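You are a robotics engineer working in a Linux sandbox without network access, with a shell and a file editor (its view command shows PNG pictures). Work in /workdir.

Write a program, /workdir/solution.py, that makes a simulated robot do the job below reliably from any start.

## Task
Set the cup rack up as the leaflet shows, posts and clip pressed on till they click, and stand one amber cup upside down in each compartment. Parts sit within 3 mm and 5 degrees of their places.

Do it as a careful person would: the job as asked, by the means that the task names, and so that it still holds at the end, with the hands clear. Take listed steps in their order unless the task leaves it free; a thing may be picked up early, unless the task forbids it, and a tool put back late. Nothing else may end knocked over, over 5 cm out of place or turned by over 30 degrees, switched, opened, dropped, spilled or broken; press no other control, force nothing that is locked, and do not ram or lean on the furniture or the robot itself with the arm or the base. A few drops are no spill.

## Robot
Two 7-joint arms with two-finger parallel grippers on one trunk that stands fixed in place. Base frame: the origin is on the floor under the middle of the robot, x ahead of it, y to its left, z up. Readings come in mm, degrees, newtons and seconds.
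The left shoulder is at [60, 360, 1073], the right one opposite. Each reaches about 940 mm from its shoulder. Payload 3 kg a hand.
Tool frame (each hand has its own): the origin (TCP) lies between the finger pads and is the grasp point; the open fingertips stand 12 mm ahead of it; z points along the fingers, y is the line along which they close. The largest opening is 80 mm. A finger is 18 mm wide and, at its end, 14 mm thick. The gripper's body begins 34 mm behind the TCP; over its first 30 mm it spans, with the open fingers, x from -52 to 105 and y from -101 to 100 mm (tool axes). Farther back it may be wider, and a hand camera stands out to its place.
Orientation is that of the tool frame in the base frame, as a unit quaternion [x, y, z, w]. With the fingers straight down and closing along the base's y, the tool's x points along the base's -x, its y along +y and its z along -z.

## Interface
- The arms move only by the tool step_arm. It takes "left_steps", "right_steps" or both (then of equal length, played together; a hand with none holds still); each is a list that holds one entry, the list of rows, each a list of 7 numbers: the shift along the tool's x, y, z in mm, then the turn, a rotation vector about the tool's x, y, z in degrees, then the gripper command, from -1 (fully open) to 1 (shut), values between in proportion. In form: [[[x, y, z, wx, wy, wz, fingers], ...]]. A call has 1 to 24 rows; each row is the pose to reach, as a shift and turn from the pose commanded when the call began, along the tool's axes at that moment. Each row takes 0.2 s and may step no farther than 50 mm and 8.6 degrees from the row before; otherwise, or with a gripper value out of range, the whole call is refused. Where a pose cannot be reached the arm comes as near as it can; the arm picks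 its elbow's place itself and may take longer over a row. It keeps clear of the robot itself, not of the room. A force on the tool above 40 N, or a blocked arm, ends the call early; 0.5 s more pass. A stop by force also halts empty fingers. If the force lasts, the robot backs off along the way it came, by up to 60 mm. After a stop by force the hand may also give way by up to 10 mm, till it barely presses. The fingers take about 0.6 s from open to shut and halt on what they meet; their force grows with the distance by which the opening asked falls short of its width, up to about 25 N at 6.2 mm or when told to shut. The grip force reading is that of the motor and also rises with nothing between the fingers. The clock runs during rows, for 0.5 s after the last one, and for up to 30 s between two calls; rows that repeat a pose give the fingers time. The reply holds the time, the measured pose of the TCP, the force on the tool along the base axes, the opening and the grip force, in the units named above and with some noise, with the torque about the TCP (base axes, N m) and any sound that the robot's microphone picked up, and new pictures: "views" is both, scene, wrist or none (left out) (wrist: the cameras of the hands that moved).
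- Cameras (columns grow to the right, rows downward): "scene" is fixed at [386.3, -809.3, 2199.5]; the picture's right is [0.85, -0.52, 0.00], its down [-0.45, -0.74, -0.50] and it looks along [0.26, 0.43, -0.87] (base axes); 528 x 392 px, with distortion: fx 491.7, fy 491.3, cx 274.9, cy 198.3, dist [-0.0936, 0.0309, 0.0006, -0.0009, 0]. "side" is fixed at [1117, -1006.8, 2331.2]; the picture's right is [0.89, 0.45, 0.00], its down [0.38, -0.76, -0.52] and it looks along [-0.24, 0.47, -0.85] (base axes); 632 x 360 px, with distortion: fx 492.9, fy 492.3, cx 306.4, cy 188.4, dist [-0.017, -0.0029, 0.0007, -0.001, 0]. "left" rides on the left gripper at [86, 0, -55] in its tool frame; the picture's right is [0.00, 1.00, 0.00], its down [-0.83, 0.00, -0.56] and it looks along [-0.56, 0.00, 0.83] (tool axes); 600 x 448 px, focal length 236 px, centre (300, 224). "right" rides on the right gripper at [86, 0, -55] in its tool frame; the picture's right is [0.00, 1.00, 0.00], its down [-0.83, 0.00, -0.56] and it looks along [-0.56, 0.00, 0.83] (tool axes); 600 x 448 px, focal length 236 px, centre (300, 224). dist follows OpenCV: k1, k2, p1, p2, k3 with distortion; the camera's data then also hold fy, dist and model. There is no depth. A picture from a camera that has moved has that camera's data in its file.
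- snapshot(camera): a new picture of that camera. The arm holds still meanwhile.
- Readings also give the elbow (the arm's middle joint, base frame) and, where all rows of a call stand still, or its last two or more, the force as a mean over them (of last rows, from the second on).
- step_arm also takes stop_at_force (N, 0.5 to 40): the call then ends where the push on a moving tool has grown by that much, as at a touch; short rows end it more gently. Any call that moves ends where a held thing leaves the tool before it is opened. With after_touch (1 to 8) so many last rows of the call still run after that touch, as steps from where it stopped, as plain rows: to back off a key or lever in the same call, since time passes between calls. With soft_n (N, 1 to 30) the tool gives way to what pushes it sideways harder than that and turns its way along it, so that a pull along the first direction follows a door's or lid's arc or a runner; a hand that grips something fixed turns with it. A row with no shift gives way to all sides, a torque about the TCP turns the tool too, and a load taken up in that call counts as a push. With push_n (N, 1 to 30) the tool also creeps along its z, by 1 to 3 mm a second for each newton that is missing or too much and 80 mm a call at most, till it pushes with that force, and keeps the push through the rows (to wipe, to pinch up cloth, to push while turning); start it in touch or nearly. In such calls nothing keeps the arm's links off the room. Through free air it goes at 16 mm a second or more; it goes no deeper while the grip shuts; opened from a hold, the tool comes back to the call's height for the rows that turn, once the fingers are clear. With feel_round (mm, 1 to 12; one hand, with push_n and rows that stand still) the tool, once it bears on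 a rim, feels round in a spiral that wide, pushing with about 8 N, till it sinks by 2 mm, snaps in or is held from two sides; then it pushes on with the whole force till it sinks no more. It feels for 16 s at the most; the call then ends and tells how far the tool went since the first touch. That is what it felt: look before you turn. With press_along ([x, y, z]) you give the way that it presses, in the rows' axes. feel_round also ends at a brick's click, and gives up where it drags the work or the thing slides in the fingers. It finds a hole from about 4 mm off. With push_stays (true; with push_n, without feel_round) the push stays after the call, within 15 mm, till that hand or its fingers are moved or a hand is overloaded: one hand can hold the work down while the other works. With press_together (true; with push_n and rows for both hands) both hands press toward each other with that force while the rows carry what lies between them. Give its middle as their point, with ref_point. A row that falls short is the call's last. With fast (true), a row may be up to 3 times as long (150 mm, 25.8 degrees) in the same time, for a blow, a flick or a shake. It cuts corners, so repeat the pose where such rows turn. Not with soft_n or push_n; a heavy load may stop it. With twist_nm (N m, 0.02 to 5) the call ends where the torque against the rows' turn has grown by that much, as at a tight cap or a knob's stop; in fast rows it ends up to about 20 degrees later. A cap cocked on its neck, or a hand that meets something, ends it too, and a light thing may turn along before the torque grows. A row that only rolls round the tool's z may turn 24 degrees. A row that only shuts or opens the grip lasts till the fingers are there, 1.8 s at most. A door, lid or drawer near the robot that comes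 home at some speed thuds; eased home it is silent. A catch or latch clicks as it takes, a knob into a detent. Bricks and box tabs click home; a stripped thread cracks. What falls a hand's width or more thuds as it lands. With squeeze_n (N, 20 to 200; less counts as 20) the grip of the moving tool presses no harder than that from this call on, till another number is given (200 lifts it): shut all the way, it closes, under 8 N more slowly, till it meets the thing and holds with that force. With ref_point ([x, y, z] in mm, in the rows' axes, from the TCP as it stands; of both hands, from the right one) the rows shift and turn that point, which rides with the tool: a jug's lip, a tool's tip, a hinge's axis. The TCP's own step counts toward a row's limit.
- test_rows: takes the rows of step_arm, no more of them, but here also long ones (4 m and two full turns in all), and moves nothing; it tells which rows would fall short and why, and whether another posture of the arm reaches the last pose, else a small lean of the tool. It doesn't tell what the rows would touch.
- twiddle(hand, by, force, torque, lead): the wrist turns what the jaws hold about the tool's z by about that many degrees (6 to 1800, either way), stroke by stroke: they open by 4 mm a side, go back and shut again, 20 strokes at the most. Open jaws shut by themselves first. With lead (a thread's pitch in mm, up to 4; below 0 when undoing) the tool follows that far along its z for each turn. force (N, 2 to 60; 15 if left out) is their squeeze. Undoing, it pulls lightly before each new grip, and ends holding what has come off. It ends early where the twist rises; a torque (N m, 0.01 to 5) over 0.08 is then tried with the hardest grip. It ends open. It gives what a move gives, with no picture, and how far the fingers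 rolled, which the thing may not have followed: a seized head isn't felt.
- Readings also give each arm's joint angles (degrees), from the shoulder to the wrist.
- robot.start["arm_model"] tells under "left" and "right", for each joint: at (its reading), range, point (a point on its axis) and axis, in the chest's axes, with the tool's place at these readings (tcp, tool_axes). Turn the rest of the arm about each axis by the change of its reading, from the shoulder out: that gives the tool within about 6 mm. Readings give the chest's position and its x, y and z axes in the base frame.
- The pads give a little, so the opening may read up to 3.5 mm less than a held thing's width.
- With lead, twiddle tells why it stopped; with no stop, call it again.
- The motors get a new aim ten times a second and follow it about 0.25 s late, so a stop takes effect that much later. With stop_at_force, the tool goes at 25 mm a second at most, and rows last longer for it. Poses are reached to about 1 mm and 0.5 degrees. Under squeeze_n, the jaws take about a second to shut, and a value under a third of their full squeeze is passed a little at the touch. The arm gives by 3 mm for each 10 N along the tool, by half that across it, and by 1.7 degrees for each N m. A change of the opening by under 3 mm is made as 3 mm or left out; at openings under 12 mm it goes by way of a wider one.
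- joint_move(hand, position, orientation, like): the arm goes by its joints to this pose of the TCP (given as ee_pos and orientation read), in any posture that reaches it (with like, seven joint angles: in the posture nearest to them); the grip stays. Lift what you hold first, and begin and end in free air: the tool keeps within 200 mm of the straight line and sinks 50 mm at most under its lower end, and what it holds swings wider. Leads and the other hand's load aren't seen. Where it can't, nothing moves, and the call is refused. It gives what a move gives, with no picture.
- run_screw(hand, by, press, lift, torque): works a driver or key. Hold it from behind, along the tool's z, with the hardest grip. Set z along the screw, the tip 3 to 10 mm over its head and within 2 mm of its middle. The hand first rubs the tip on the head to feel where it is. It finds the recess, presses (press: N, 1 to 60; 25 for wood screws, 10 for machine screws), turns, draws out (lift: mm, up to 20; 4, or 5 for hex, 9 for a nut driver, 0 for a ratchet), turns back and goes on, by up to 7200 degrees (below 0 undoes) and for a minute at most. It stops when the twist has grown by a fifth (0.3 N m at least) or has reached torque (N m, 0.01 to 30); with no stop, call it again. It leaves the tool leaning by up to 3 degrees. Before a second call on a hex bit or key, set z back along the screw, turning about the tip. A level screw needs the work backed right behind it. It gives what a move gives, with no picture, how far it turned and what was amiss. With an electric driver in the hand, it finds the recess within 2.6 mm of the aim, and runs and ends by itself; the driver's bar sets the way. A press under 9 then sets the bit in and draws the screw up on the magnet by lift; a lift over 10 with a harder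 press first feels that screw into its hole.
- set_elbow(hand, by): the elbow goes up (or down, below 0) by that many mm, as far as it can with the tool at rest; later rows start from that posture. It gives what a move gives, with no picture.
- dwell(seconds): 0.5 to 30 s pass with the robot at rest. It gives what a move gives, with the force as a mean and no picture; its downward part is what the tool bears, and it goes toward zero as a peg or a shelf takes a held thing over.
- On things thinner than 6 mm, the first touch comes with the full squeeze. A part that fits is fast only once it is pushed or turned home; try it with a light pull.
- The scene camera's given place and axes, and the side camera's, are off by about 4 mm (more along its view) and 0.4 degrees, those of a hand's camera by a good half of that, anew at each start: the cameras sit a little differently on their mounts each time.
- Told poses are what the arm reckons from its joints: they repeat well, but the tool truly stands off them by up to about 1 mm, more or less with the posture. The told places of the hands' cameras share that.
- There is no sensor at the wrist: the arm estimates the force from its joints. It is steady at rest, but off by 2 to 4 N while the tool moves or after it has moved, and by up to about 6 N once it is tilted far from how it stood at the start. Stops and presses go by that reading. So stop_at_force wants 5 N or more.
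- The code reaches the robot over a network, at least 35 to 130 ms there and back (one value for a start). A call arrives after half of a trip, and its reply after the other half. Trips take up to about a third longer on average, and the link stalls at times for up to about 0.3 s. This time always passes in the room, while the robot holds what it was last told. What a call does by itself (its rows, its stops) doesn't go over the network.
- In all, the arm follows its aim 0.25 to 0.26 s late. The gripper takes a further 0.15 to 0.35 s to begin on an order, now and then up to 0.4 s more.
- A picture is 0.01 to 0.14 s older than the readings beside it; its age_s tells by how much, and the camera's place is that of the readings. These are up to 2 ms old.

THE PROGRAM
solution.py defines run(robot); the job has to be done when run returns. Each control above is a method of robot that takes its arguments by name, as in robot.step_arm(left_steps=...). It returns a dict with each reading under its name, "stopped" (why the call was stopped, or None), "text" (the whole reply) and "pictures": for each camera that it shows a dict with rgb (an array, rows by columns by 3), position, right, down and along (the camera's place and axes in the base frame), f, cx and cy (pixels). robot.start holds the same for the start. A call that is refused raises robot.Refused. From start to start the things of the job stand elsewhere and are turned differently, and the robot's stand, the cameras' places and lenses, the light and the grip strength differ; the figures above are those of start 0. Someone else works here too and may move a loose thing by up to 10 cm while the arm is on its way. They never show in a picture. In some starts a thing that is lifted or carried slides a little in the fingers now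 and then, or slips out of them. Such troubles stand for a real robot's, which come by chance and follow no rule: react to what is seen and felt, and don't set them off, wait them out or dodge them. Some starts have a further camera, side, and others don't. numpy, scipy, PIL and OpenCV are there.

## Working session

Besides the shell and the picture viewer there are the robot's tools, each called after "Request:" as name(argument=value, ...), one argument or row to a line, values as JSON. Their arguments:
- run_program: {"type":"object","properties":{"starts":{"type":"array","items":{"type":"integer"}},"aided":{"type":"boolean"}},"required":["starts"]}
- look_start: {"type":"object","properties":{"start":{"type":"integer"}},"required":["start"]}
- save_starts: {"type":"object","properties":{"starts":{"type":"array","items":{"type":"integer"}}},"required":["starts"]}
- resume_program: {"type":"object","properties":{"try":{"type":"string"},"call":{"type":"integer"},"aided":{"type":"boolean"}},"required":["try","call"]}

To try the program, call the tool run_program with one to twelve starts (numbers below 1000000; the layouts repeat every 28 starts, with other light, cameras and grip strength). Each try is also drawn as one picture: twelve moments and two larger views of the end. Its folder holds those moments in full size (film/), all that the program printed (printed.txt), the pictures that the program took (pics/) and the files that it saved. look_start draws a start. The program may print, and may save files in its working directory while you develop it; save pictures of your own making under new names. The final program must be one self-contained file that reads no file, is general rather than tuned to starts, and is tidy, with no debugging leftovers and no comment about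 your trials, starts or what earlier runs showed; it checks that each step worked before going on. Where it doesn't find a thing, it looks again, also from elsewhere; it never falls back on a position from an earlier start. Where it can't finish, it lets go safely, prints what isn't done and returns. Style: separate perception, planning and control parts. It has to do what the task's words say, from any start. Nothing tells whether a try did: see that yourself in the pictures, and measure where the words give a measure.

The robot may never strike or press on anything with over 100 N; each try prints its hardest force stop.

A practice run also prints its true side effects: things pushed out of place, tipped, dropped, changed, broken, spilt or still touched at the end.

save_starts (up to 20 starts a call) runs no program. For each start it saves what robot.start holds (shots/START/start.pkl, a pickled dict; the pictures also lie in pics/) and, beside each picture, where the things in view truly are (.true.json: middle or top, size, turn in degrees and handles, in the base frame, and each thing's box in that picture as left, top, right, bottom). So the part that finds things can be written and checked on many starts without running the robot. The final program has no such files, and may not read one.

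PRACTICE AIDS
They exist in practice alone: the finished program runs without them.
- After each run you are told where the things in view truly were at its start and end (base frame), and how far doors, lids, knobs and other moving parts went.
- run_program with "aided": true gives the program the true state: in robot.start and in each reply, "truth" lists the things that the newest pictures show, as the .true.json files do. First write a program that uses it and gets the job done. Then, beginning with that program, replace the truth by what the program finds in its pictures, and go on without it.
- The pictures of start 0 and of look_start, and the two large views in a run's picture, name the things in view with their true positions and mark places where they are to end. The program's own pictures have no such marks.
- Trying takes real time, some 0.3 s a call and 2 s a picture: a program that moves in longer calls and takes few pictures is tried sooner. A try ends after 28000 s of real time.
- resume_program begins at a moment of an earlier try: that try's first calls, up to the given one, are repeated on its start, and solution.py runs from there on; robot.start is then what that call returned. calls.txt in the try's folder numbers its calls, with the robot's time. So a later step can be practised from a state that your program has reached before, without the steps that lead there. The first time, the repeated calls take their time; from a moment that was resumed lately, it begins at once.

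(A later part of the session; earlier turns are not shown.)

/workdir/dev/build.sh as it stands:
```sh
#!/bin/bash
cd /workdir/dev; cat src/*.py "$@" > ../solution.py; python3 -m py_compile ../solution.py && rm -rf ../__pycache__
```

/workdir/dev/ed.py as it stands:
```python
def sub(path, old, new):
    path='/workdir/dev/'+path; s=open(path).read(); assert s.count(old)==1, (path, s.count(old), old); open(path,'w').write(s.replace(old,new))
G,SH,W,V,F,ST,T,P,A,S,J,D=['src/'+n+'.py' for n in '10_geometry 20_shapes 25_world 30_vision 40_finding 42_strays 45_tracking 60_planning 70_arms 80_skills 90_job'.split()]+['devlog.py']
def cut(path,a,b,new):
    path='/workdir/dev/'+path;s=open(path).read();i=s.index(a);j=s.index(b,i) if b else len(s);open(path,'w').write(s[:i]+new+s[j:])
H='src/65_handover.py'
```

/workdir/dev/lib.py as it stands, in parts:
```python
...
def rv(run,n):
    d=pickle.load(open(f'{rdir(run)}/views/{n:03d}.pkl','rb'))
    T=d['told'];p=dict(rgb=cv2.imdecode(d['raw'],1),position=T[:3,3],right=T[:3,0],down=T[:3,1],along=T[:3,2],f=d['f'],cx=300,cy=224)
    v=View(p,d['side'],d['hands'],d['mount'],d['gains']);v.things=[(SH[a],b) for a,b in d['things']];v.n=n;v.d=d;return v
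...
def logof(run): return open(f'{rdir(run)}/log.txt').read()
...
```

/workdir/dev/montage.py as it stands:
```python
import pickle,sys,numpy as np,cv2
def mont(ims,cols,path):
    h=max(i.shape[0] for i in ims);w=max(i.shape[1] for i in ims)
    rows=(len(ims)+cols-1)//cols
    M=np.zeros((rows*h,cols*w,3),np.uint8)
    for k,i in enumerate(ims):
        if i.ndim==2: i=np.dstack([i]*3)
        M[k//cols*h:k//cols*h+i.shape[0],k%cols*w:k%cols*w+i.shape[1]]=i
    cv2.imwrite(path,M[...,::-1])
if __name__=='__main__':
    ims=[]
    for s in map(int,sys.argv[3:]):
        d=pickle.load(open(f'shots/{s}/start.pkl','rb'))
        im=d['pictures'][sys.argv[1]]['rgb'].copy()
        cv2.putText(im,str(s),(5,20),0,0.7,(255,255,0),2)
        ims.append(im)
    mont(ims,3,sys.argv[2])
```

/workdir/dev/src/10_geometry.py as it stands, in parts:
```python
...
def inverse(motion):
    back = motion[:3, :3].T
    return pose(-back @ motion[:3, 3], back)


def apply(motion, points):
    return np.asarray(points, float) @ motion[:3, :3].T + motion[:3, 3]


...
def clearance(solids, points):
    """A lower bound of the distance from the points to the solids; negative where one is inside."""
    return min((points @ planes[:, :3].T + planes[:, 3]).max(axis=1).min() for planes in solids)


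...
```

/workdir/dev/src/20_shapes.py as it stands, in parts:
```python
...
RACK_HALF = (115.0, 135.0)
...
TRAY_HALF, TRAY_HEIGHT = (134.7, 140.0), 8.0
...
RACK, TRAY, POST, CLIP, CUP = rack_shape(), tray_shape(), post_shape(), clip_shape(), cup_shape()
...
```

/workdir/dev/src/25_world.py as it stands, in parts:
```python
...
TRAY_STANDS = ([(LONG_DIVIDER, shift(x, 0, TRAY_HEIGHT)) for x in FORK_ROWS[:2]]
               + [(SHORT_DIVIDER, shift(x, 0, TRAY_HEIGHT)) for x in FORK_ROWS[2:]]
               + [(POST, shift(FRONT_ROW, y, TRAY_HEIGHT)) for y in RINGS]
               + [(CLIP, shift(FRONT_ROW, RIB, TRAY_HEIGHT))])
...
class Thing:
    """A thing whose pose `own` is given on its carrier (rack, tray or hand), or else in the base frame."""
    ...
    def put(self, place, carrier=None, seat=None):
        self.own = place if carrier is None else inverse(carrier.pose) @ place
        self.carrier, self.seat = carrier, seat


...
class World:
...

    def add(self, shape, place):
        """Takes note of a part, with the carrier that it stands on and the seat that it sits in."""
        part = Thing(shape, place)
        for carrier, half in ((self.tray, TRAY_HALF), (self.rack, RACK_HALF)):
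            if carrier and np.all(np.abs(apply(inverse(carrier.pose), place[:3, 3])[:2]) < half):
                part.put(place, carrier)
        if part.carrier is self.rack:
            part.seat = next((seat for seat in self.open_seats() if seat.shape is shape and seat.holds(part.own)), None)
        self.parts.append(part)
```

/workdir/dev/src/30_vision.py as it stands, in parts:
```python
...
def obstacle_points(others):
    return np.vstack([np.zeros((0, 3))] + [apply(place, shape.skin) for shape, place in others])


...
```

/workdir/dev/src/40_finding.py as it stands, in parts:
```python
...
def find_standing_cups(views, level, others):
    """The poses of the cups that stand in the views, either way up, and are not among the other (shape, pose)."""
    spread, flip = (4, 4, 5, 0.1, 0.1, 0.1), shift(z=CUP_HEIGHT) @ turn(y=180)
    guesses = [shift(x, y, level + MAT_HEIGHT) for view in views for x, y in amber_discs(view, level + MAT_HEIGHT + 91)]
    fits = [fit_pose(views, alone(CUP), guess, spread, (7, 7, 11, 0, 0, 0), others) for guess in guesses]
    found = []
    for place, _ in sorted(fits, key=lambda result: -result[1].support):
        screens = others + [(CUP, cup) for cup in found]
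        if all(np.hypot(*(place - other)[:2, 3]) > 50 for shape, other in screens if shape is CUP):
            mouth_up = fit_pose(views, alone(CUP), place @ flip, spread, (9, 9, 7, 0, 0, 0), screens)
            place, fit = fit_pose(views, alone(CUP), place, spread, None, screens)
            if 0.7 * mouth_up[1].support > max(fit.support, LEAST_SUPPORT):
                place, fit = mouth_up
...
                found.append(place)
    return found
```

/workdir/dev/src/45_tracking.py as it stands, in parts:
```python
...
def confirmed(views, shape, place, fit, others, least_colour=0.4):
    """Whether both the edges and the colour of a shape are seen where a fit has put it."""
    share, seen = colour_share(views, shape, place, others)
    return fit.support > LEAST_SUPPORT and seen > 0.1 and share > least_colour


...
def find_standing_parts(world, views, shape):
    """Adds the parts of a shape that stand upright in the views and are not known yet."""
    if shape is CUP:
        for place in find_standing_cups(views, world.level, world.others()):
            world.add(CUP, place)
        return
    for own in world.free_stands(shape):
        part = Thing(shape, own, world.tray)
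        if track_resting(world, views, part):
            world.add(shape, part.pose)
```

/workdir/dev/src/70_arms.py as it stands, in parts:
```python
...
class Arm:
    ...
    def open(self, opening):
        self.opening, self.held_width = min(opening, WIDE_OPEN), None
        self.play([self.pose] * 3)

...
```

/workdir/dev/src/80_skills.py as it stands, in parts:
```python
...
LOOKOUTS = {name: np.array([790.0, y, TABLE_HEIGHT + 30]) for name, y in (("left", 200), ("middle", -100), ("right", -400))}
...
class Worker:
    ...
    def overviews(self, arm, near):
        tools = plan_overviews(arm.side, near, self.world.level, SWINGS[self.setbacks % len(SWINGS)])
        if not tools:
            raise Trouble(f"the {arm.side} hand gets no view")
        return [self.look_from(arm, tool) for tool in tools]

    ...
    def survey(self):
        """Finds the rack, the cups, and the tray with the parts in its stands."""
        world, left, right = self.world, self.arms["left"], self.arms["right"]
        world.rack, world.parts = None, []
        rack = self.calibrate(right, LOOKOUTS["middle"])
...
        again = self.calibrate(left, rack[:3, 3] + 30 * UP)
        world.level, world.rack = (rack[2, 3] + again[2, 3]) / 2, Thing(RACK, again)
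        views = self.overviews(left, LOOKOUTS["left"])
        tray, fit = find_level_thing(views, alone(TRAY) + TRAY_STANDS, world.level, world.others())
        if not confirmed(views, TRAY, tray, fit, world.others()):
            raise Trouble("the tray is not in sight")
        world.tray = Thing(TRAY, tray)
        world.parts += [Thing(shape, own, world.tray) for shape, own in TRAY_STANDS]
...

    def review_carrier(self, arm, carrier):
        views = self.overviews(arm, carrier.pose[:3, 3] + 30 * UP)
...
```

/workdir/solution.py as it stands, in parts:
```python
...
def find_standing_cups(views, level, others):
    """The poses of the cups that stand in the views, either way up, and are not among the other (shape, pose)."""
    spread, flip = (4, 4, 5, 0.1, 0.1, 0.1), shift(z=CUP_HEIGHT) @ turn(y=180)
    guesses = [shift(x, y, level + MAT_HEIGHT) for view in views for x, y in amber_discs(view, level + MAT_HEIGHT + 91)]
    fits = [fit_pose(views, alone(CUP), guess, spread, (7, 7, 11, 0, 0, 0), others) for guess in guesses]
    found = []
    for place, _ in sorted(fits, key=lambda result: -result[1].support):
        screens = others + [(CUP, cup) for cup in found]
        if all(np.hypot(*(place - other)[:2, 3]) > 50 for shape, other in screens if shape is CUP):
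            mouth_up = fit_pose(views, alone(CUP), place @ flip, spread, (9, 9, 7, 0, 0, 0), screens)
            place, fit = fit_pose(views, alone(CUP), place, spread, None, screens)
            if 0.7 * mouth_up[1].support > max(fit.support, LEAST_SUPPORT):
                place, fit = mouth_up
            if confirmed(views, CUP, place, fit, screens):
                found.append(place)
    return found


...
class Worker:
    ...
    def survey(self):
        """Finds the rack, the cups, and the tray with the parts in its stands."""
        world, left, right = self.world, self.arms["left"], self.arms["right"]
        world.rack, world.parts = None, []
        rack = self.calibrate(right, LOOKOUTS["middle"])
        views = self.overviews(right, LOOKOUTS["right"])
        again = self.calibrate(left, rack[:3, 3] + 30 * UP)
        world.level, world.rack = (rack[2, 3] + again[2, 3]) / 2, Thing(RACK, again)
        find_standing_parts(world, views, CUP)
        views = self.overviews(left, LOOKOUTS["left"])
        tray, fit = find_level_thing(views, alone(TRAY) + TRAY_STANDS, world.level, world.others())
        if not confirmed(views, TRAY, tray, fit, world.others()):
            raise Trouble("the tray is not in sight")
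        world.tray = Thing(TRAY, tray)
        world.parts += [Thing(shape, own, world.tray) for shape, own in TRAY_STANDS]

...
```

View /tmp/a.png

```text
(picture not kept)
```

```bash
cd /workdir/dev; grep -n "def clearance" -A8 src/10_geometry.py; cat > e1.py <<'E'
from ed import *
sub(F,'''            if confirmed(views, CUP, place, fit, screens):
''','''            room = clearance(CUP.solids, apply(inverse(place), obstacle_points(screens)))
            if room > -12 and confirmed(views, CUP, place, fit, screens):
''')
sub(S,'''        views = self.overviews(right, LOOKOUTS["right"])
        again =''','''        cup_views = self.overviews(right, LOOKOUTS["right"])
        again =''')
sub(S,'''        find_standing_parts(world, views, CUP)
        views = self.overviews(left''','''        views = self.overviews(left''')
sub(S,'''for shape, own in TRAY_STANDS]

    def review_carrier''','''for shape, own in TRAY_STANDS]
        find_standing_parts(world, cup_views, CUP)

    def review_carrier''')
E
python3 e1.py; cat > x.py <<'E'
from lib import *
o=[]
for d in sorted(glob.glob('/workdir/runs/011_*')):
    s=int(d.split('start')[1]);L=logof((11,s));ns=[int(n) for n in re.findall(r'#(\d+) look R survey/overviews',L)][:2]
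    vs=[rv((11,s),n) for n in ns];r=rv((11,s),int(re.search(r'#(\d+) look . \w+/take',L)[1]))
    c=find_standing_cups(vs,r.d['level'],[t for t in r.things if t[0] is not CUP]);o.append(len(c))
print(o)
E
python3 x.py
```

```text
122:def clearance(solids, points):
123-    """A lower bound of the distance from the points to the solids; negative where one is inside."""
124-    return min((points @ planes[:, :3].T + planes[:, 3]).max(axis=1).min() for planes in solids)
125-
126-
127-# An outline is an array of edge samples: a point, the direction of the edge there, and the
128-# direction toward its brighter side (zero where that depends on what lies behind).
129-
130-def line(start, end, spacing=4.0, bright=(0, 0, 0)):
[9, 9, 9, 9, 10, 9, 9, 9, 9, 9, 9, 9]
```

```bash
cd /workdir/dev; cat > x.py <<'E'
from lib import *
S=[]
for f in glob.glob('/workdir/runs/01[1-5]_*/log.txt'):
    ctx=''
    for l in open(f):
        if l.startswith('#'): ctx=l
        m=re.search(r'ok cup \[(.*?)\].* s ([\d.]+) (\d+)',l)
        if m and 'calibrate/overviews' in ctx: S.append((float(m[2]),m[1],f[14:-8]))
print(sorted(S)[:8])
E
python3 x.py
```

```text
[(0.17, '802.3  72.  749.9', '012_start29'), (0.19, '815.5  81.2 749.3', '011_start14'), (0.21, ' 694.  -419.2  749.4', '011_start16'), (0.21, ' 695.6 -422.5  749.3', '011_start10'), (0.25, ' 694.5 -421.2  747.7', '015_start36'), (0.27, ' 694.6 -420.7  748.7', '011_start12'), (0.27, ' 694.8 -420.8  750.1', '015_start41'), (0.27, ' 696.  -336.9  749.5', '015_start41')]
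```

```bash
cd /workdir/dev; cat > e1.py <<'E'
from ed import *
sub(F,'''            room = clearance(CUP.solids, apply(inverse(place), obstacle_points(screens)))
            if room > -12 and confirmed(views, CUP, place, fit, screens):
''','''            if confirmed(views, CUP, place, fit, screens):
''')
sub(W,'''    def add(self, shape, place):
        """Takes note of a part, with the carrier that it stands on and the seat that it sits in."""
        part = Thing(shape, place)
        for carrier, half in ((self.tray, TRAY_HALF), (self.rack, RACK_HALF)):
            if carrier and np.all(np.abs(apply(inverse(carrier.pose), place[:3, 3])[:2]) < half):
                part.put(place, carrier)
''','''    def carrier_under(self, place):
        return next((carrier for carrier, half in ((self.rack, RACK_HALF), (self.tray, TRAY_HALF))
                     if np.all(np.abs(apply(inverse(carrier.pose), place[:3, 3])[:2]) < half)), None)

    def add(self, shape, place):
        """Takes note of a part, with the carrier that it stands on and the seat that it sits in."""
        part = Thing(shape, place)
        part.put(place, self.carrier_under(place))
''')
sub(T,'''    """Adds the parts of a shape that stand upright in the views and are not known yet."""
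''','''    """Adds the parts of a shape that stand in the views and are not known yet. The tray's colour passes for a cup's."""
''')
sub(T,'''            world.add(CUP, place)
''','''            if world.carrier_under(place) is not world.tray:
                world.add(CUP, place)
''')
E
python3 e1.py; ./build.sh devlog.py; python3 mock.py 0 2>&1 | tail -2; grep -n "truth" devlog.py | cut -c1-220; cat score.py; cp -r src old/src_016
```

```text
The rack is set up and filled.
0 t 509 201 100 spare 16.2  cpu 7 R1 L-1 R12 L1 L9 L7 L8 R2 L5 L0 L3 L1 R2 R1 R1 R1 R1 R1 R4 R4 R4
25:    _st['n']+=1;v.n=_st['n'];v.truth=r.get('truth')
28:    _pk.dump(dict(raw=cv2.imencode('.png',v.raw)[1],told=v.told,f=v.focal,side=v.side,hands=v.hands,mount=self.mount,gains=self.gains,truth=r.get('truth'),level=w.level,
74:    dbg('   FOUND',self.shape.name,[v.n for v in self.views],*(['none'] if r is None else [m,f't{tilt_of(r):.0f}','true',*{str((t['centre'],t['tilt'])) for v in self.views for t in v.truth or [] if np.linalg.norm(t['c
"""true final offsets in the rack frame, from the last views of a run"""
from lib import *
def tpose(t): return upright(*t['centre'][:2],t['foot_top_z'][0],(t['yaw']+180)%180-90)
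NM={'long divider':LONG_DIVIDER,'short divider':SHORT_DIVIDER,'amber cup':CUP,'stacking post':POST}
for d in sorted(glob.glob(f'/workdir/runs/{int(sys.argv[1]):03d}_*'),key=lambda d:int(d.split('start')[1])):
    run=(int(sys.argv[1]),int(d.split('start')[1]));L=logof(run);n=int(re.findall(r'#(\d+) look',L)[-1]);v=rv(run,n);T=v.d['truth'] or [];out=''
    rk=[t for t in T if t['name']=='cup rack']
    if rk:
        R=upright(*tpose(rk[0])[:3,3],float(re.findall(r'ok rack \[.*?\] (\S+)',L)[-1]));e={}
        for t in T:
            if t['name'] in NM: e.setdefault(t['name'][-3:],[]).append(min(np.linalg.norm((R@s.place-tpose(t))[:3,3]) for s in SEATS if s.shape is NM[t['name']]))
        out=' '.join(f'{k}:{len(x)}/{max(x):.1f}' for k,x in e.items())
    print(run[1],out,'snaps',L.count('HEARD snap'),'thuds',L.count('HEARD thud'),'troubles',L.count('TROUBLE'),'Fmax',max(abs(float(x)) for m in re.findall(r' F \[(.*?)\]',L) for x in m.split()))
```

Request:
run_program(
  starts=[42,43,44,45,56,57,58,59,60,61,62,63],
  aided=true,
)

```text
start 42: the program ran to its end; ended at 631 s after 336 calls; force stops 0; side effects: none; picture: runs/016_start42/film.png
truly, at the start (base frame, mm): cup rack middle [785.0, -117.0, 771.0], turned -87.0 degrees; long divider middle [774.0, 226.0, 770.0], turned -103.0 degrees; long divider middle [821.0, 215.0, 770.0], turned -103.0 degrees; short divider middle [868.0, 205.0, 770.0], turned -103.0 degrees; short divider middle [915.0, 194.0, 770.0], turned -103.0 degrees; amber cup middle [865.0, -335.0, 796.0], turned -94.0 degrees; amber cup middle [859.0, -419.0, 796.0], turned -94.0 degrees; amber cup middle [853.0, -503.0, 796.0], turned -94.0 degrees; amber cup middle [785.0, -330.0, 796.0], turned -94.0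 degrees; amber cup middle [779.0, -413.0, 796.0], turned -94.0 degrees; amber cup middle [773.0, -497.0, 796.0], turned -94.0 degrees; amber cup middle [705.0, -324.0, 796.0], turned -94.0 degrees; amber cup middle [699.0, -408.0, 796.0], turned -94.0 degrees; amber cup middle [693.0, -491.0, 796.0], turned -94.0 degrees; stacking post middle [738.0, 348.0, 778.0], turned -103.0 degrees; stacking post middle [727.0, 300.0, 778.0], turned -103.0 degrees
truly, at the end (base frame, mm): cup rack middle [783.0, -124.0, 771.0], turned -90.0 degrees; long divider middle [747.0, -124.0, 768.0], turned -90.0 degrees; long divider middle [820.0, -124.0, 768.0], turned -90.0 degrees; short divider middle [784.0, -167.0, 768.0], turned 180.0 degrees; short divider middle [784.0, -82.0, 768.0], turned 180.0 degrees; amber cup middle [865.0, -335.0, 796.0], turned -94.0 degrees; amber cup middle [859.0, -419.0, 796.0], turned -94.0 degrees; amber cup middle [853.0, -503.0, 796.0], turned -94.0 degrees; amber cup middle [785.0, -330.0, 796.0], turned -94.0 degrees; amber cup middle [779.0, -413.0, 796.0], turned -94.0 degrees; amber cup middle [773.0, -497.0, 796.0], turned -94.0 degrees; amber cup middle [705.0, -324.0, 796.0], turned -94.0 degrees; amber cup middle [699.0, -408.0, 796.0], turned -94.0 degrees; amber cup middle [693.0, -491.0, 796.0], turned -94.0 degrees; stacking post middle [678.0, -249.0, 821.0], turned -149.0 degrees; stacking post middle [679.0, 1.0, 821.0], turned -165.0 degrees
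clip: the clip does not go in
clip: the clip does not go in
clip: the clip does not go in
clip: the clip does not go in
clip: the clip does not go in
clip: the clip does not go in
Not done: clip; far left cup; far middle cup; far right cup; middle left cup; middle middle cup; middle right cup; near left cup; near middle cup; near right cup
calls 336 wall 928

start 43: the program ran to its end; ended at 758 s after 383 calls; force stops 0; side effects: none; picture: runs/016_start43/film.png
truly, at the start (base frame, mm): cup rack middle [758.0, -131.0, 771.0], turned -90.0 degrees; long divider middle [749.0, 197.0, 770.0], turned -93.0 degrees; long divider middle [797.0, 195.0, 770.0], turned -93.0 degrees; short divider middle [845.0, 192.0, 770.0], turned -93.0 degrees; short divider middle [893.0, 190.0, 770.0], turned -93.0 degrees; amber cup middle [859.0, -345.0, 796.0], turned -95.0 degrees; amber cup middle [852.0, -429.0, 796.0], turned -95.0 degrees; amber cup middle [844.0, -512.0, 796.0], turned -95.0 degrees; amber cup middle [779.0, -338.0, 796.0], turned -95.0 degrees; amber cup middle [772.0, -421.0, 796.0], turned -95.0 degrees; amber cup middle [764.0, -505.0, 796.0], turned -95.0 degrees; amber cup middle [700.0, -331.0, 796.0], turned -95.0 degrees; amber cup middle [692.0, -414.0, 796.0], turned -95.0 degrees; amber cup middle [685.0, -498.0, 796.0], turned -95.0 degrees; stacking post middle [693.0, 312.0, 778.0], turned -93.0 degrees; stacking post middle [690.0, 262.0, 778.0], turned -93.0 degrees
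truly, at the end (base frame, mm): cup rack middle [756.0, -127.0, 771.0], turned -91.0 degrees; long divider middle [720.0, -126.0, 768.0], turned -91.0 degrees; long divider middle [792.0, -128.0, 768.0], turned -91.0 degrees; short divider middle [755.0, -170.0, 768.0], turned 179.0 degrees; short divider middle [757.0, -84.0, 768.0], turned 179.0 degrees; amber cup middle [684.0, -39.0, 792.0], turned -66.0 degrees; amber cup middle [683.0, -126.0, 792.0], turned -37.0 degrees; amber cup middle [681.0, -213.0, 792.0], turned -65.0 degrees; amber cup middle [831.0, -42.0, 792.0], turned -96.0 degrees; amber cup middle [827.0, -215.0, 792.0], turned -36.0 degrees; amber cup middle [754.0, -213.0, 792.0], turned -110.0 degrees; amber cup middle [829.0, -128.0, 792.0], turned -81.0 degrees; amber cup middle [758.0, -41.0, 792.0], turned -96.0 degrees; amber cup middle [756.0, -127.0, 792.0], turned -51.0 degrees; stacking post middle [649.0, -250.0, 821.0], turned -137.0 degrees; stacking post middle [653.0, 0.0, 821.0], turned -76.0 degrees
left short divider: the short divider does not go in
The rack is set up and filled.
calls 383 wall 1036

start 44: the program ran to its end; ended at 668 s after 340 calls; force stops 0; side effects: none; picture: runs/016_start44/film.png
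truly, at the start (base frame, mm): cup rack middle [802.0, -130.0, 771.0], turned -98.0 degrees; long divider middle [739.0, 222.0, 770.0], turned -89.0 degrees; long divider middle [787.0, 223.0, 770.0], turned -89.0 degrees; short divider middle [835.0, 224.0, 770.0], turned -89.0 degrees; short divider middle [883.0, 225.0, 770.0], turned -89.0 degrees; amber cup middle [855.0, -336.0, 796.0], turned -90.0 degrees; amber cup middle [855.0, -420.0, 796.0], turned -90.0 degrees; amber cup middle [855.0, -504.0, 796.0], turned -90.0 degrees; amber cup middle [775.0, -336.0, 796.0], turned -90.0 degrees; amber cup middle [775.0, -420.0, 796.0], turned -90.0 degrees; amber cup middle [775.0, -504.0, 796.0], turned -90.0 degrees; amber cup middle [695.0, -336.0, 796.0], turned -90.0 degrees; amber cup middle [695.0, -420.0, 796.0], turned -90.0 degrees; amber cup middle [695.0, -504.0, 796.0], turned -90.0 degrees; stacking post middle [675.0, 332.0, 778.0], turned -89.0 degrees; stacking post middle [676.0, 282.0, 778.0], turned -89.0 degrees
truly, at the end (base frame, mm): cup rack middle [801.0, -128.0, 771.0], turned -91.0 degrees; long divider middle [764.0, -128.0, 768.0], turned -90.0 degrees; long divider middle [837.0, -129.0, 768.0], turned -90.0 degrees; short divider middle [800.0, -171.0, 768.0], turned 179.0 degrees; short divider middle [801.0, -85.0, 768.0], turned 0.0 degrees; amber cup middle [728.0, -41.0, 792.0], turned -60.0 degrees; amber cup middle [728.0, -127.0, 792.0], turned -46.0 degrees; amber cup middle [727.0, -214.0, 792.0], turned -61.0 degrees; amber cup middle [875.0, -41.0, 792.0], turned -91.0 degrees; amber cup middle [874.0, -214.0, 792.0], turned -31.0 degrees; amber cup middle [800.0, -215.0, 792.0], turned -75.0 degrees; amber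 cup middle [874.0, -128.0, 792.0], turned -105.0 degrees; amber cup middle [801.0, -41.0, 792.0], turned -30.0 degrees; amber cup middle [801.0, -129.0, 792.0], turned -45.0 degrees; stacking post middle [695.0, -252.0, 821.0], turned -135.0 degrees; stacking post middle [697.0, -2.0, 821.0], turned -76.0 degrees
The rack is set up and filled.
calls 340 wall 920

start 45: the program ran to its end; ended at 729 s after 358 calls; force stops 0; side effects: none; picture: runs/016_start45/film.png
truly, at the start (base frame, mm): cup rack middle [765.0, -127.0, 771.0], turned -92.0 degrees; long divider middle [733.0, 168.0, 770.0], turned -89.0 degrees; long divider middle [781.0, 169.0, 770.0], turned -89.0 degrees; short divider middle [829.0, 170.0, 770.0], turned -89.0 degrees; short divider middle [877.0, 170.0, 770.0], turned -89.0 degrees; amber cup middle [855.0, -336.0, 796.0], turned -90.0 degrees; amber cup middle [855.0, -420.0, 796.0], turned -90.0 degrees; amber cup middle [855.0, -504.0, 796.0], turned -90.0 degrees; amber cup middle [775.0, -336.0, 796.0], turned -90.0 degrees; amber cup middle [775.0, -420.0, 796.0], turned -90.0 degrees; amber cup middle [775.0, -504.0, 796.0], turned -90.0 degrees; amber cup middle [695.0, -336.0, 796.0], turned -90.0 degrees; amber cup middle [695.0, -420.0, 796.0], turned -90.0 degrees; amber cup middle [695.0, -504.0, 796.0], turned -90.0 degrees; stacking post middle [669.0, 280.0, 778.0], turned -89.0 degrees; stacking post middle [670.0, 230.0, 778.0], turned -89.0 degrees
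truly, at the end (base frame, mm): cup rack middle [763.0, -123.0, 771.0], turned -90.0 degrees; long divider middle [799.0, -123.0, 768.0], turned -90.0 degrees; long divider middle [727.0, -124.0, 768.0], turned -90.0 degrees; short divider middle [763.0, -167.0, 768.0], turned 180.0 degrees; short divider middle [763.0, -81.0, 768.0], turned 0.0 degrees; amber cup middle [690.0, -36.0, 792.0], turned -60.0 degrees; amber cup middle [690.0, -124.0, 792.0], turned -60.0 degrees; amber cup middle [690.0, -210.0, 792.0], turned -60.0 degrees; amber cup middle [835.0, -37.0, 792.0], turned -105.0 degrees; amber cup middle [836.0, -210.0, 792.0], turned -60.0 degrees; amber cup middle [763.0, -211.0, 792.0], turned -90.0 degrees; amber cup middle [835.0, -123.0, 792.0], turned -105.0 degrees; amber cup middle [764.0, -38.0, 792.0], turned -29.0 degrees; amber cup middle [763.0, -123.0, 792.0], turned -45.0 degrees; stacking post middle [658.0, -248.0, 821.0], turned -135.0 degrees; stacking post middle [658.0, 2.0, 821.0], turned -75.0 degrees
far middle cup: the cup does not sit right
The rack is set up and filled.
calls 358 wall 951

start 56: the program ran to its end; ended at 693 s after 337 calls; force stops 0; side effects: none; picture: runs/016_start56/film.png
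truly, at the start (base frame, mm): cup rack middle [769.0, -125.0, 771.0], turned -96.0 degrees; long divider middle [739.0, 183.0, 770.0], turned -91.0 degrees; long divider middle [787.0, 183.0, 770.0], turned -91.0 degrees; short divider middle [835.0, 182.0, 770.0], turned -91.0 degrees; short divider middle [883.0, 181.0, 770.0], turned -91.0 degrees; amber cup middle [855.0, -336.0, 796.0], turned -90.0 degrees; amber cup middle [855.0, -420.0, 796.0], turned -90.0 degrees; amber cup middle [855.0, -504.0, 796.0], turned -90.0 degrees; amber cup middle [775.0, -336.0, 796.0], turned -90.0 degrees; amber cup middle [775.0, -420.0, 796.0], turned -90.0 degrees; amber cup middle [775.0, -504.0, 796.0], turned -90.0 degrees; amber cup middle [695.0, -336.0, 796.0], turned -90.0 degrees; amber cup middle [695.0, -420.0, 796.0], turned -90.0 degrees; amber cup middle [695.0, -504.0, 796.0], turned -90.0 degrees; stacking post middle [679.0, 296.0, 778.0], turned -91.0 degrees; stacking post middle [678.0, 246.0, 778.0], turned -91.0 degrees
truly, at the end (base frame, mm): cup rack middle [766.0, -126.0, 771.0], turned -90.0 degrees; long divider middle [802.0, -126.0, 768.0], turned -90.0 degrees; long divider middle [730.0, -126.0, 768.0], turned -90.0 degrees; short divider middle [766.0, -169.0, 768.0], turned -180.0 degrees; short divider middle [766.0, -83.0, 768.0], turned 0.0 degrees; amber cup middle [693.0, -39.0, 792.0], turned -75.0 degrees; amber cup middle [693.0, -125.0, 792.0], turned -45.0 degrees; amber cup middle [693.0, -212.0, 792.0], turned -60.0 degrees; amber cup middle [840.0, -40.0, 792.0], turned -90.0 degrees; amber cup middle [838.0, -212.0, 792.0], turned -60.0 degrees; amber cup middle [765.0, -212.0, 792.0], turned -105.0 degrees; amber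 cup middle [840.0, -125.0, 792.0], turned -90.0 degrees; amber cup middle [766.0, -40.0, 792.0], turned -30.0 degrees; amber cup middle [767.0, -126.0, 792.0], turned -45.0 degrees; stacking post middle [661.0, -251.0, 821.0], turned -135.0 degrees; stacking post middle [661.0, -1.0, 821.0], turned -75.0 degrees
The rack is set up and filled.
calls 337 wall 898

start 57: the program ran to its end; ended at 732 s after 361 calls; force stops 0; side effects: none; picture: runs/016_start57/film.png
truly, at the start (base frame, mm): cup rack middle [799.0, -142.0, 771.0], turned -90.0 degrees; long divider middle [767.0, 209.0, 770.0], turned -106.0 degrees; long divider middle [813.0, 196.0, 770.0], turned -106.0 degrees; short divider middle [860.0, 183.0, 770.0], turned -106.0 degrees; short divider middle [906.0, 170.0, 770.0], turned -106.0 degrees; amber cup middle [855.0, -336.0, 796.0], turned -90.0 degrees; amber cup middle [855.0, -420.0, 796.0], turned -90.0 degrees; amber cup middle [855.0, -504.0, 796.0], turned -90.0 degrees; amber cup middle [775.0, -336.0, 796.0], turned -90.0 degrees; amber cup middle [775.0, -420.0, 796.0], turned -90.0 degrees; amber cup middle [775.0, -504.0, 796.0], turned -90.0 degrees; amber cup middle [695.0, -336.0, 796.0], turned -90.0 degrees; amber cup middle [695.0, -420.0, 796.0], turned -90.0 degrees; amber cup middle [695.0, -504.0, 796.0], turned -90.0 degrees; stacking post middle [739.0, 334.0, 778.0], turned -106.0 degrees; stacking post middle [725.0, 286.0, 778.0], turned -106.0 degrees
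truly, at the end (base frame, mm): cup rack middle [855.0, -124.0, 771.0], turned -90.0 degrees; long divider middle [819.0, -124.0, 768.0], turned -90.0 degrees; long divider middle [892.0, -124.0, 768.0], turned -90.0 degrees; short divider middle [855.0, -167.0, 768.0], turned -180.0 degrees; short divider middle [855.0, -81.0, 768.0], turned -180.0 degrees; amber cup middle [781.0, -38.0, 792.0], turned -60.0 degrees; amber cup middle [782.0, -125.0, 792.0], turned -45.0 degrees; amber cup middle [782.0, -211.0, 792.0], turned -60.0 degrees; amber cup middle [929.0, -37.0, 792.0], turned -105.0 degrees; amber cup middle [929.0, -211.0, 792.0], turned -60.0 degrees; amber cup middle [855.0, -211.0, 792.0], turned -75.0 degrees; amber cup middle [929.0, -124.0, 792.0], turned -75.0 degrees; amber cup middle [854.0, -38.0, 792.0], turned -30.0 degrees; amber cup middle [856.0, -125.0, 792.0], turned -45.0 degrees; stacking post middle [751.0, -250.0, 821.0], turned -149.0 degrees; stacking post middle [749.0, 0.0, 821.0], turned -165.0 degrees
drawing the rack near: the rack is not where it was
The rack is set up and filled.
calls 361 wall 1003

start 58: the program ran to its end; ended at 816 s after 395 calls; force stops 0; side effects: none; picture: runs/016_start58/film.png
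truly, at the start (base frame, mm): cup rack middle [766.0, -137.0, 771.0], turned -87.0 degrees; long divider middle [743.0, 197.0, 770.0], turned -88.0 degrees; long divider middle [791.0, 199.0, 770.0], turned -88.0 degrees; short divider middle [839.0, 200.0, 770.0], turned -88.0 degrees; short divider middle [887.0, 202.0, 770.0], turned -88.0 degrees; amber cup middle [855.0, -336.0, 796.0], turned -90.0 degrees; amber cup middle [855.0, -420.0, 796.0], turned -90.0 degrees; amber cup middle [855.0, -504.0, 796.0], turned -90.0 degrees; amber cup middle [775.0, -336.0, 796.0], turned -90.0 degrees; amber cup middle [775.0, -420.0, 796.0], turned -90.0 degrees; amber cup middle [775.0, -504.0, 796.0], turned -90.0 degrees; amber cup middle [695.0, -336.0, 796.0], turned -90.0 degrees; amber cup middle [695.0, -420.0, 796.0], turned -90.0 degrees; amber cup middle [695.0, -504.0, 796.0], turned -90.0 degrees; stacking post middle [678.0, 307.0, 778.0], turned -88.0 degrees; stacking post middle [680.0, 257.0, 778.0], turned -88.0 degrees
truly, at the end (base frame, mm): cup rack middle [764.0, -124.0, 771.0], turned -91.0 degrees; long divider middle [728.0, -123.0, 768.0], turned -91.0 degrees; long divider middle [800.0, -124.0, 768.0], turned -91.0 degrees; short divider middle [763.0, -167.0, 768.0], turned 179.0 degrees; short divider middle [764.0, -81.0, 768.0], turned -1.0 degrees; amber cup middle [691.0, -36.0, 792.0], turned -68.0 degrees; amber cup middle [691.0, -123.0, 792.0], turned -45.0 degrees; amber cup middle [691.0, -209.0, 792.0], turned -60.0 degrees; amber cup middle [838.0, -37.0, 792.0], turned -31.0 degrees; amber cup middle [836.0, -211.0, 792.0], turned -30.0 degrees; amber cup middle [765.0, -123.0, 792.0], turned -46.0 degrees; amber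 cup middle [838.0, -124.0, 792.0], turned -91.0 degrees; amber cup middle [765.0, -36.0, 792.0], turned -31.0 degrees; amber cup middle [762.0, -210.0, 792.0], turned -106.0 degrees; stacking post middle [657.0, -248.0, 821.0], turned -136.0 degrees; stacking post middle [660.0, 2.0, 821.0], turned -76.0 degrees
far left cup: the load slipped in the right hand
middle middle cup: the load slipped in the right hand
near left cup: the load slipped in the right hand
The rack is set up and filled.
calls 395 wall 1071

start 59: the program ran to its end; ended at 736 s after 364 calls; force stops 0; side effects: none; picture: runs/016_start59/film.png
truly, at the start (base frame, mm): cup rack middle [797.0, -124.0, 771.0], turned -95.0 degrees; long divider middle [729.0, 200.0, 770.0], turned -87.0 degrees; long divider middle [777.0, 202.0, 770.0], turned -87.0 degrees; short divider middle [825.0, 204.0, 770.0], turned -87.0 degrees; short divider middle [873.0, 206.0, 770.0], turned -87.0 degrees; amber cup middle [852.0, -331.0, 796.0], turned -89.0 degrees; amber cup middle [854.0, -415.0, 796.0], turned -89.0 degrees; amber cup middle [856.0, -499.0, 796.0], turned -89.0 degrees; amber cup middle [772.0, -332.0, 796.0], turned -89.0 degrees; amber cup middle [774.0, -416.0, 796.0], turned -89.0 degrees; amber cup middle [776.0, -500.0, 796.0], turned -89.0 degrees; amber cup middle [692.0, -334.0, 796.0], turned -89.0 degrees; amber cup middle [694.0, -418.0, 796.0], turned -89.0 degrees; amber cup middle [696.0, -502.0, 796.0], turned -89.0 degrees; stacking post middle [662.0, 309.0, 778.0], turned -87.0 degrees; stacking post middle [665.0, 259.0, 778.0], turned -87.0 degrees
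truly, at the end (base frame, mm): cup rack middle [797.0, -124.0, 771.0], turned -90.0 degrees; long divider middle [761.0, -124.0, 768.0], turned -90.0 degrees; long divider middle [833.0, -124.0, 768.0], turned -90.0 degrees; short divider middle [797.0, -167.0, 768.0], turned 180.0 degrees; short divider middle [797.0, -81.0, 768.0], turned 0.0 degrees; amber cup middle [724.0, -37.0, 792.0], turned -59.0 degrees; amber cup middle [723.0, -124.0, 792.0], turned -44.0 degrees; amber cup middle [724.0, -211.0, 792.0], turned -59.0 degrees; amber cup middle [871.0, -37.0, 792.0], turned -89.0 degrees; amber cup middle [870.0, -212.0, 792.0], turned -59.0 degrees; amber cup middle [796.0, -211.0, 792.0], turned -104.0 degrees; amber cup middle [868.0, -126.0, 792.0], turned -104.0 degrees; amber cup middle [796.0, -39.0, 792.0], turned -29.0 degrees; amber cup middle [798.0, -124.0, 792.0], turned -44.0 degrees; stacking post middle [691.0, -249.0, 821.0], turned -135.0 degrees; stacking post middle [692.0, 1.0, 821.0], turned -75.0 degrees
far middle cup: the cup does not sit right
The rack is set up and filled.
calls 364 wall 961

start 60: the program ran to its end; ended at 804 s after 399 calls; force stops 0; side effects: none; picture: runs/016_start60/film.png
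truly, at the start (base frame, mm): cup rack middle [783.0, -132.0, 771.0], turned -86.0 degrees; long divider middle [736.0, 225.0, 770.0], turned -98.0 degrees; long divider middle [784.0, 219.0, 770.0], turned -98.0 degrees; short divider middle [831.0, 212.0, 770.0], turned -98.0 degrees; short divider middle [879.0, 205.0, 770.0], turned -98.0 degrees; amber cup middle [855.0, -336.0, 796.0], turned -90.0 degrees; amber cup middle [855.0, -420.0, 796.0], turned -90.0 degrees; amber cup middle [855.0, -504.0, 796.0], turned -90.0 degrees; amber cup middle [775.0, -336.0, 796.0], turned -90.0 degrees; amber cup middle [775.0, -420.0, 796.0], turned -90.0 degrees; amber cup middle [775.0, -504.0, 796.0], turned -90.0 degrees; amber cup middle [695.0, -336.0, 796.0], turned -90.0 degrees; amber cup middle [695.0, -420.0, 796.0], turned -90.0 degrees; amber cup middle [695.0, -504.0, 796.0], turned -90.0 degrees; stacking post middle [691.0, 345.0, 778.0], turned -98.0 degrees; stacking post middle [684.0, 295.0, 778.0], turned -98.0 degrees
truly, at the end (base frame, mm): cup rack middle [781.0, -124.0, 771.0], turned -90.0 degrees; long divider middle [745.0, -124.0, 768.0], turned -90.0 degrees; long divider middle [817.0, -124.0, 768.0], turned -90.0 degrees; short divider middle [781.0, -168.0, 768.0], turned -180.0 degrees; short divider middle [780.0, -81.0, 768.0], turned -180.0 degrees; amber cup middle [708.0, -38.0, 792.0], turned -60.0 degrees; amber cup middle [708.0, -124.0, 792.0], turned -45.0 degrees; amber cup middle [709.0, -211.0, 792.0], turned -60.0 degrees; amber cup middle [854.0, -38.0, 792.0], turned -105.0 degrees; amber cup middle [855.0, -211.0, 792.0], turned -30.0 degrees; amber cup middle [780.0, -210.0, 792.0], turned -105.0 degrees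; amber cup middle [854.0, -124.0, 792.0], turned -90.0 degrees; amber cup middle [781.0, -37.0, 792.0], turned -60.0 degrees; amber cup middle [781.0, -124.0, 792.0], turned -45.0 degrees; stacking post middle [677.0, -250.0, 821.0], turned -149.0 degrees; stacking post middle [676.0, 0.0, 821.0], turned -165.0 degrees
far middle cup: the cup does not sit right
middle middle cup: the cup does not sit right
The rack is set up and filled.
calls 399 wall 1048

start 61: the program ran to its end; ended at 652 s after 330 calls; force stops 0; side effects: none; picture: runs/016_start61/film.png
truly, at the start (base frame, mm): cup rack middle [773.0, -122.0, 771.0], turned -87.0 degrees; long divider middle [750.0, 193.0, 770.0], turned -91.0 degrees; long divider middle [798.0, 192.0, 770.0], turned -91.0 degrees; short divider middle [846.0, 191.0, 770.0], turned -91.0 degrees; short divider middle [894.0, 189.0, 770.0], turned -91.0 degrees; amber cup middle [870.0, -341.0, 796.0], turned -96.0 degrees; amber cup middle [861.0, -425.0, 796.0], turned -96.0 degrees; amber cup middle [852.0, -508.0, 796.0], turned -96.0 degrees; amber cup middle [791.0, -333.0, 796.0], turned -96.0 degrees; amber cup middle [782.0, -416.0, 796.0], turned -96.0 degrees; amber cup middle [773.0, -500.0, 796.0], turned -96.0 degrees; amber cup middle [711.0, -324.0, 796.0], turned -96.0 degrees; amber cup middle [702.0, -408.0, 796.0], turned -96.0 degrees; amber cup middle [693.0, -491.0, 796.0], turned -96.0 degrees; stacking post middle [691.0, 307.0, 778.0], turned -91.0 degrees; stacking post middle [690.0, 257.0, 778.0], turned -91.0 degrees
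truly, at the end (base frame, mm): cup rack middle [770.0, -122.0, 771.0], turned -89.0 degrees; long divider middle [734.0, -122.0, 768.0], turned -89.0 degrees; long divider middle [807.0, -122.0, 768.0], turned -89.0 degrees; short divider middle [771.0, -165.0, 768.0], turned -179.0 degrees; short divider middle [770.0, -79.0, 768.0], turned 1.0 degrees; amber cup middle [699.0, -209.0, 792.0], turned -81.0 degrees; amber cup middle [696.0, -36.0, 792.0], turned -125.0 degrees; amber cup middle [697.0, -123.0, 792.0], turned -65.0 degrees; amber cup middle [844.0, -121.0, 792.0], turned -95.0 degrees; amber cup middle [844.0, -208.0, 792.0], turned -36.0 degrees; amber cup middle [771.0, -209.0, 792.0], turned -95.0 degrees; amber cup middle [843.0, -35.0, 792.0], turned -95.0 degrees; amber cup middle [769.0, -36.0, 792.0], turned -96.0 degrees; amber cup middle [771.0, -122.0, 792.0], turned -50.0 degrees; stacking post middle [667.0, -249.0, 821.0], turned -134.0 degrees; stacking post middle [663.0, 1.0, 821.0], turned -74.0 degrees
The rack is set up and filled.
calls 330 wall 873

start 62: the program ran to its end; ended at 667 s after 330 calls; force stops 0; side effects: none; picture: runs/016_start62/film.png
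truly, at the start (base frame, mm): cup rack middle [775.0, -127.0, 771.0], turned -93.0 degrees; long divider middle [769.0, 184.0, 770.0], turned -88.0 degrees; long divider middle [817.0, 186.0, 770.0], turned -88.0 degrees; short divider middle [865.0, 188.0, 770.0], turned -88.0 degrees; short divider middle [913.0, 190.0, 770.0], turned -88.0 degrees; amber cup middle [855.0, -336.0, 796.0], turned -90.0 degrees; amber cup middle [855.0, -420.0, 796.0], turned -90.0 degrees; amber cup middle [855.0, -504.0, 796.0], turned -90.0 degrees; amber cup middle [775.0, -336.0, 796.0], turned -90.0 degrees; amber cup middle [775.0, -420.0, 796.0], turned -90.0 degrees; amber cup middle [775.0, -504.0, 796.0], turned -90.0 degrees; amber cup middle [695.0, -336.0, 796.0], turned -90.0 degrees; amber cup middle [695.0, -420.0, 796.0], turned -90.0 degrees; amber cup middle [695.0, -504.0, 796.0], turned -90.0 degrees; stacking post middle [703.0, 294.0, 778.0], turned -88.0 degrees; stacking post middle [705.0, 244.0, 778.0], turned -88.0 degrees
truly, at the end (base frame, mm): cup rack middle [774.0, -123.0, 771.0], turned -90.0 degrees; long divider middle [810.0, -124.0, 768.0], turned -90.0 degrees; long divider middle [737.0, -123.0, 768.0], turned -90.0 degrees; short divider middle [773.0, -167.0, 768.0], turned 179.0 degrees; short divider middle [774.0, -80.0, 768.0], turned 0.0 degrees; amber cup middle [701.0, -36.0, 792.0], turned -75.0 degrees; amber cup middle [702.0, -123.0, 792.0], turned -45.0 degrees; amber cup middle [700.0, -209.0, 792.0], turned -60.0 degrees; amber cup middle [847.0, -38.0, 792.0], turned -105.0 degrees; amber cup middle [847.0, -211.0, 792.0], turned -30.0 degrees; amber cup middle [773.0, -211.0, 792.0], turned -105.0 degrees; amber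 cup middle [848.0, -125.0, 792.0], turned -90.0 degrees; amber cup middle [774.0, -37.0, 792.0], turned -30.0 degrees; amber cup middle [774.0, -123.0, 792.0], turned -60.0 degrees; stacking post middle [668.0, -248.0, 821.0], turned -136.0 degrees; stacking post middle [670.0, 2.0, 821.0], turned -75.0 degrees
The rack is set up and filled.
calls 330 wall 909

start 63: the program ran to its end; ended at 811 s after 382 calls; force stops 0; side effects: none; picture: runs/016_start63/film.png
truly, at the start (base frame, mm): cup rack middle [771.0, -128.0, 771.0], turned -93.0 degrees; long divider middle [737.0, 218.0, 770.0], turned -99.0 degrees; long divider middle [785.0, 211.0, 770.0], turned -99.0 degrees; short divider middle [832.0, 203.0, 770.0], turned -99.0 degrees; short divider middle [879.0, 196.0, 770.0], turned -99.0 degrees; amber cup middle [855.0, -336.0, 796.0], turned -90.0 degrees; amber cup middle [855.0, -420.0, 796.0], turned -90.0 degrees; amber cup middle [855.0, -504.0, 796.0], turned -90.0 degrees; amber cup middle [775.0, -336.0, 796.0], turned -90.0 degrees; amber cup middle [775.0, -420.0, 796.0], turned -90.0 degrees; amber cup middle [775.0, -504.0, 796.0], turned -90.0 degrees; amber cup middle [695.0, -336.0, 796.0], turned -90.0 degrees; amber cup middle [695.0, -420.0, 796.0], turned -90.0 degrees; amber cup middle [695.0, -504.0, 796.0], turned -90.0 degrees; stacking post middle [694.0, 339.0, 778.0], turned -99.0 degrees; stacking post middle [686.0, 289.0, 778.0], turned -99.0 degrees
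truly, at the end (base frame, mm): cup rack middle [826.0, -123.0, 771.0], turned -90.0 degrees; long divider middle [790.0, -123.0, 768.0], turned -90.0 degrees; long divider middle [862.0, -123.0, 768.0], turned -90.0 degrees; short divider middle [826.0, -166.0, 768.0], turned 180.0 degrees; short divider middle [827.0, -80.0, 768.0], turned 180.0 degrees; amber cup middle [753.0, -36.0, 792.0], turned -61.0 degrees; amber cup middle [754.0, -122.0, 792.0], turned -46.0 degrees; amber cup middle [752.0, -209.0, 792.0], turned -61.0 degrees; amber cup middle [900.0, -36.0, 792.0], turned -105.0 degrees; amber cup middle [900.0, -209.0, 792.0], turned -31.0 degrees; amber cup middle [826.0, -210.0, 792.0], turned -106.0 degrees; amber cup middle [899.0, -123.0, 792.0], turned -90.0 degrees; amber cup middle [826.0, -36.0, 792.0], turned -30.0 degrees; amber cup middle [825.0, -123.0, 792.0], turned -90.0 degrees; stacking post middle [720.0, -247.0, 821.0], turned -149.0 degrees; stacking post middle [722.0, 3.0, 821.0], turned -165.0 degrees
drawing the rack near: the rack is not where it was
middle middle cup: the cup does not sit right
The rack is set up and filled.
calls 382 wall 1071
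```

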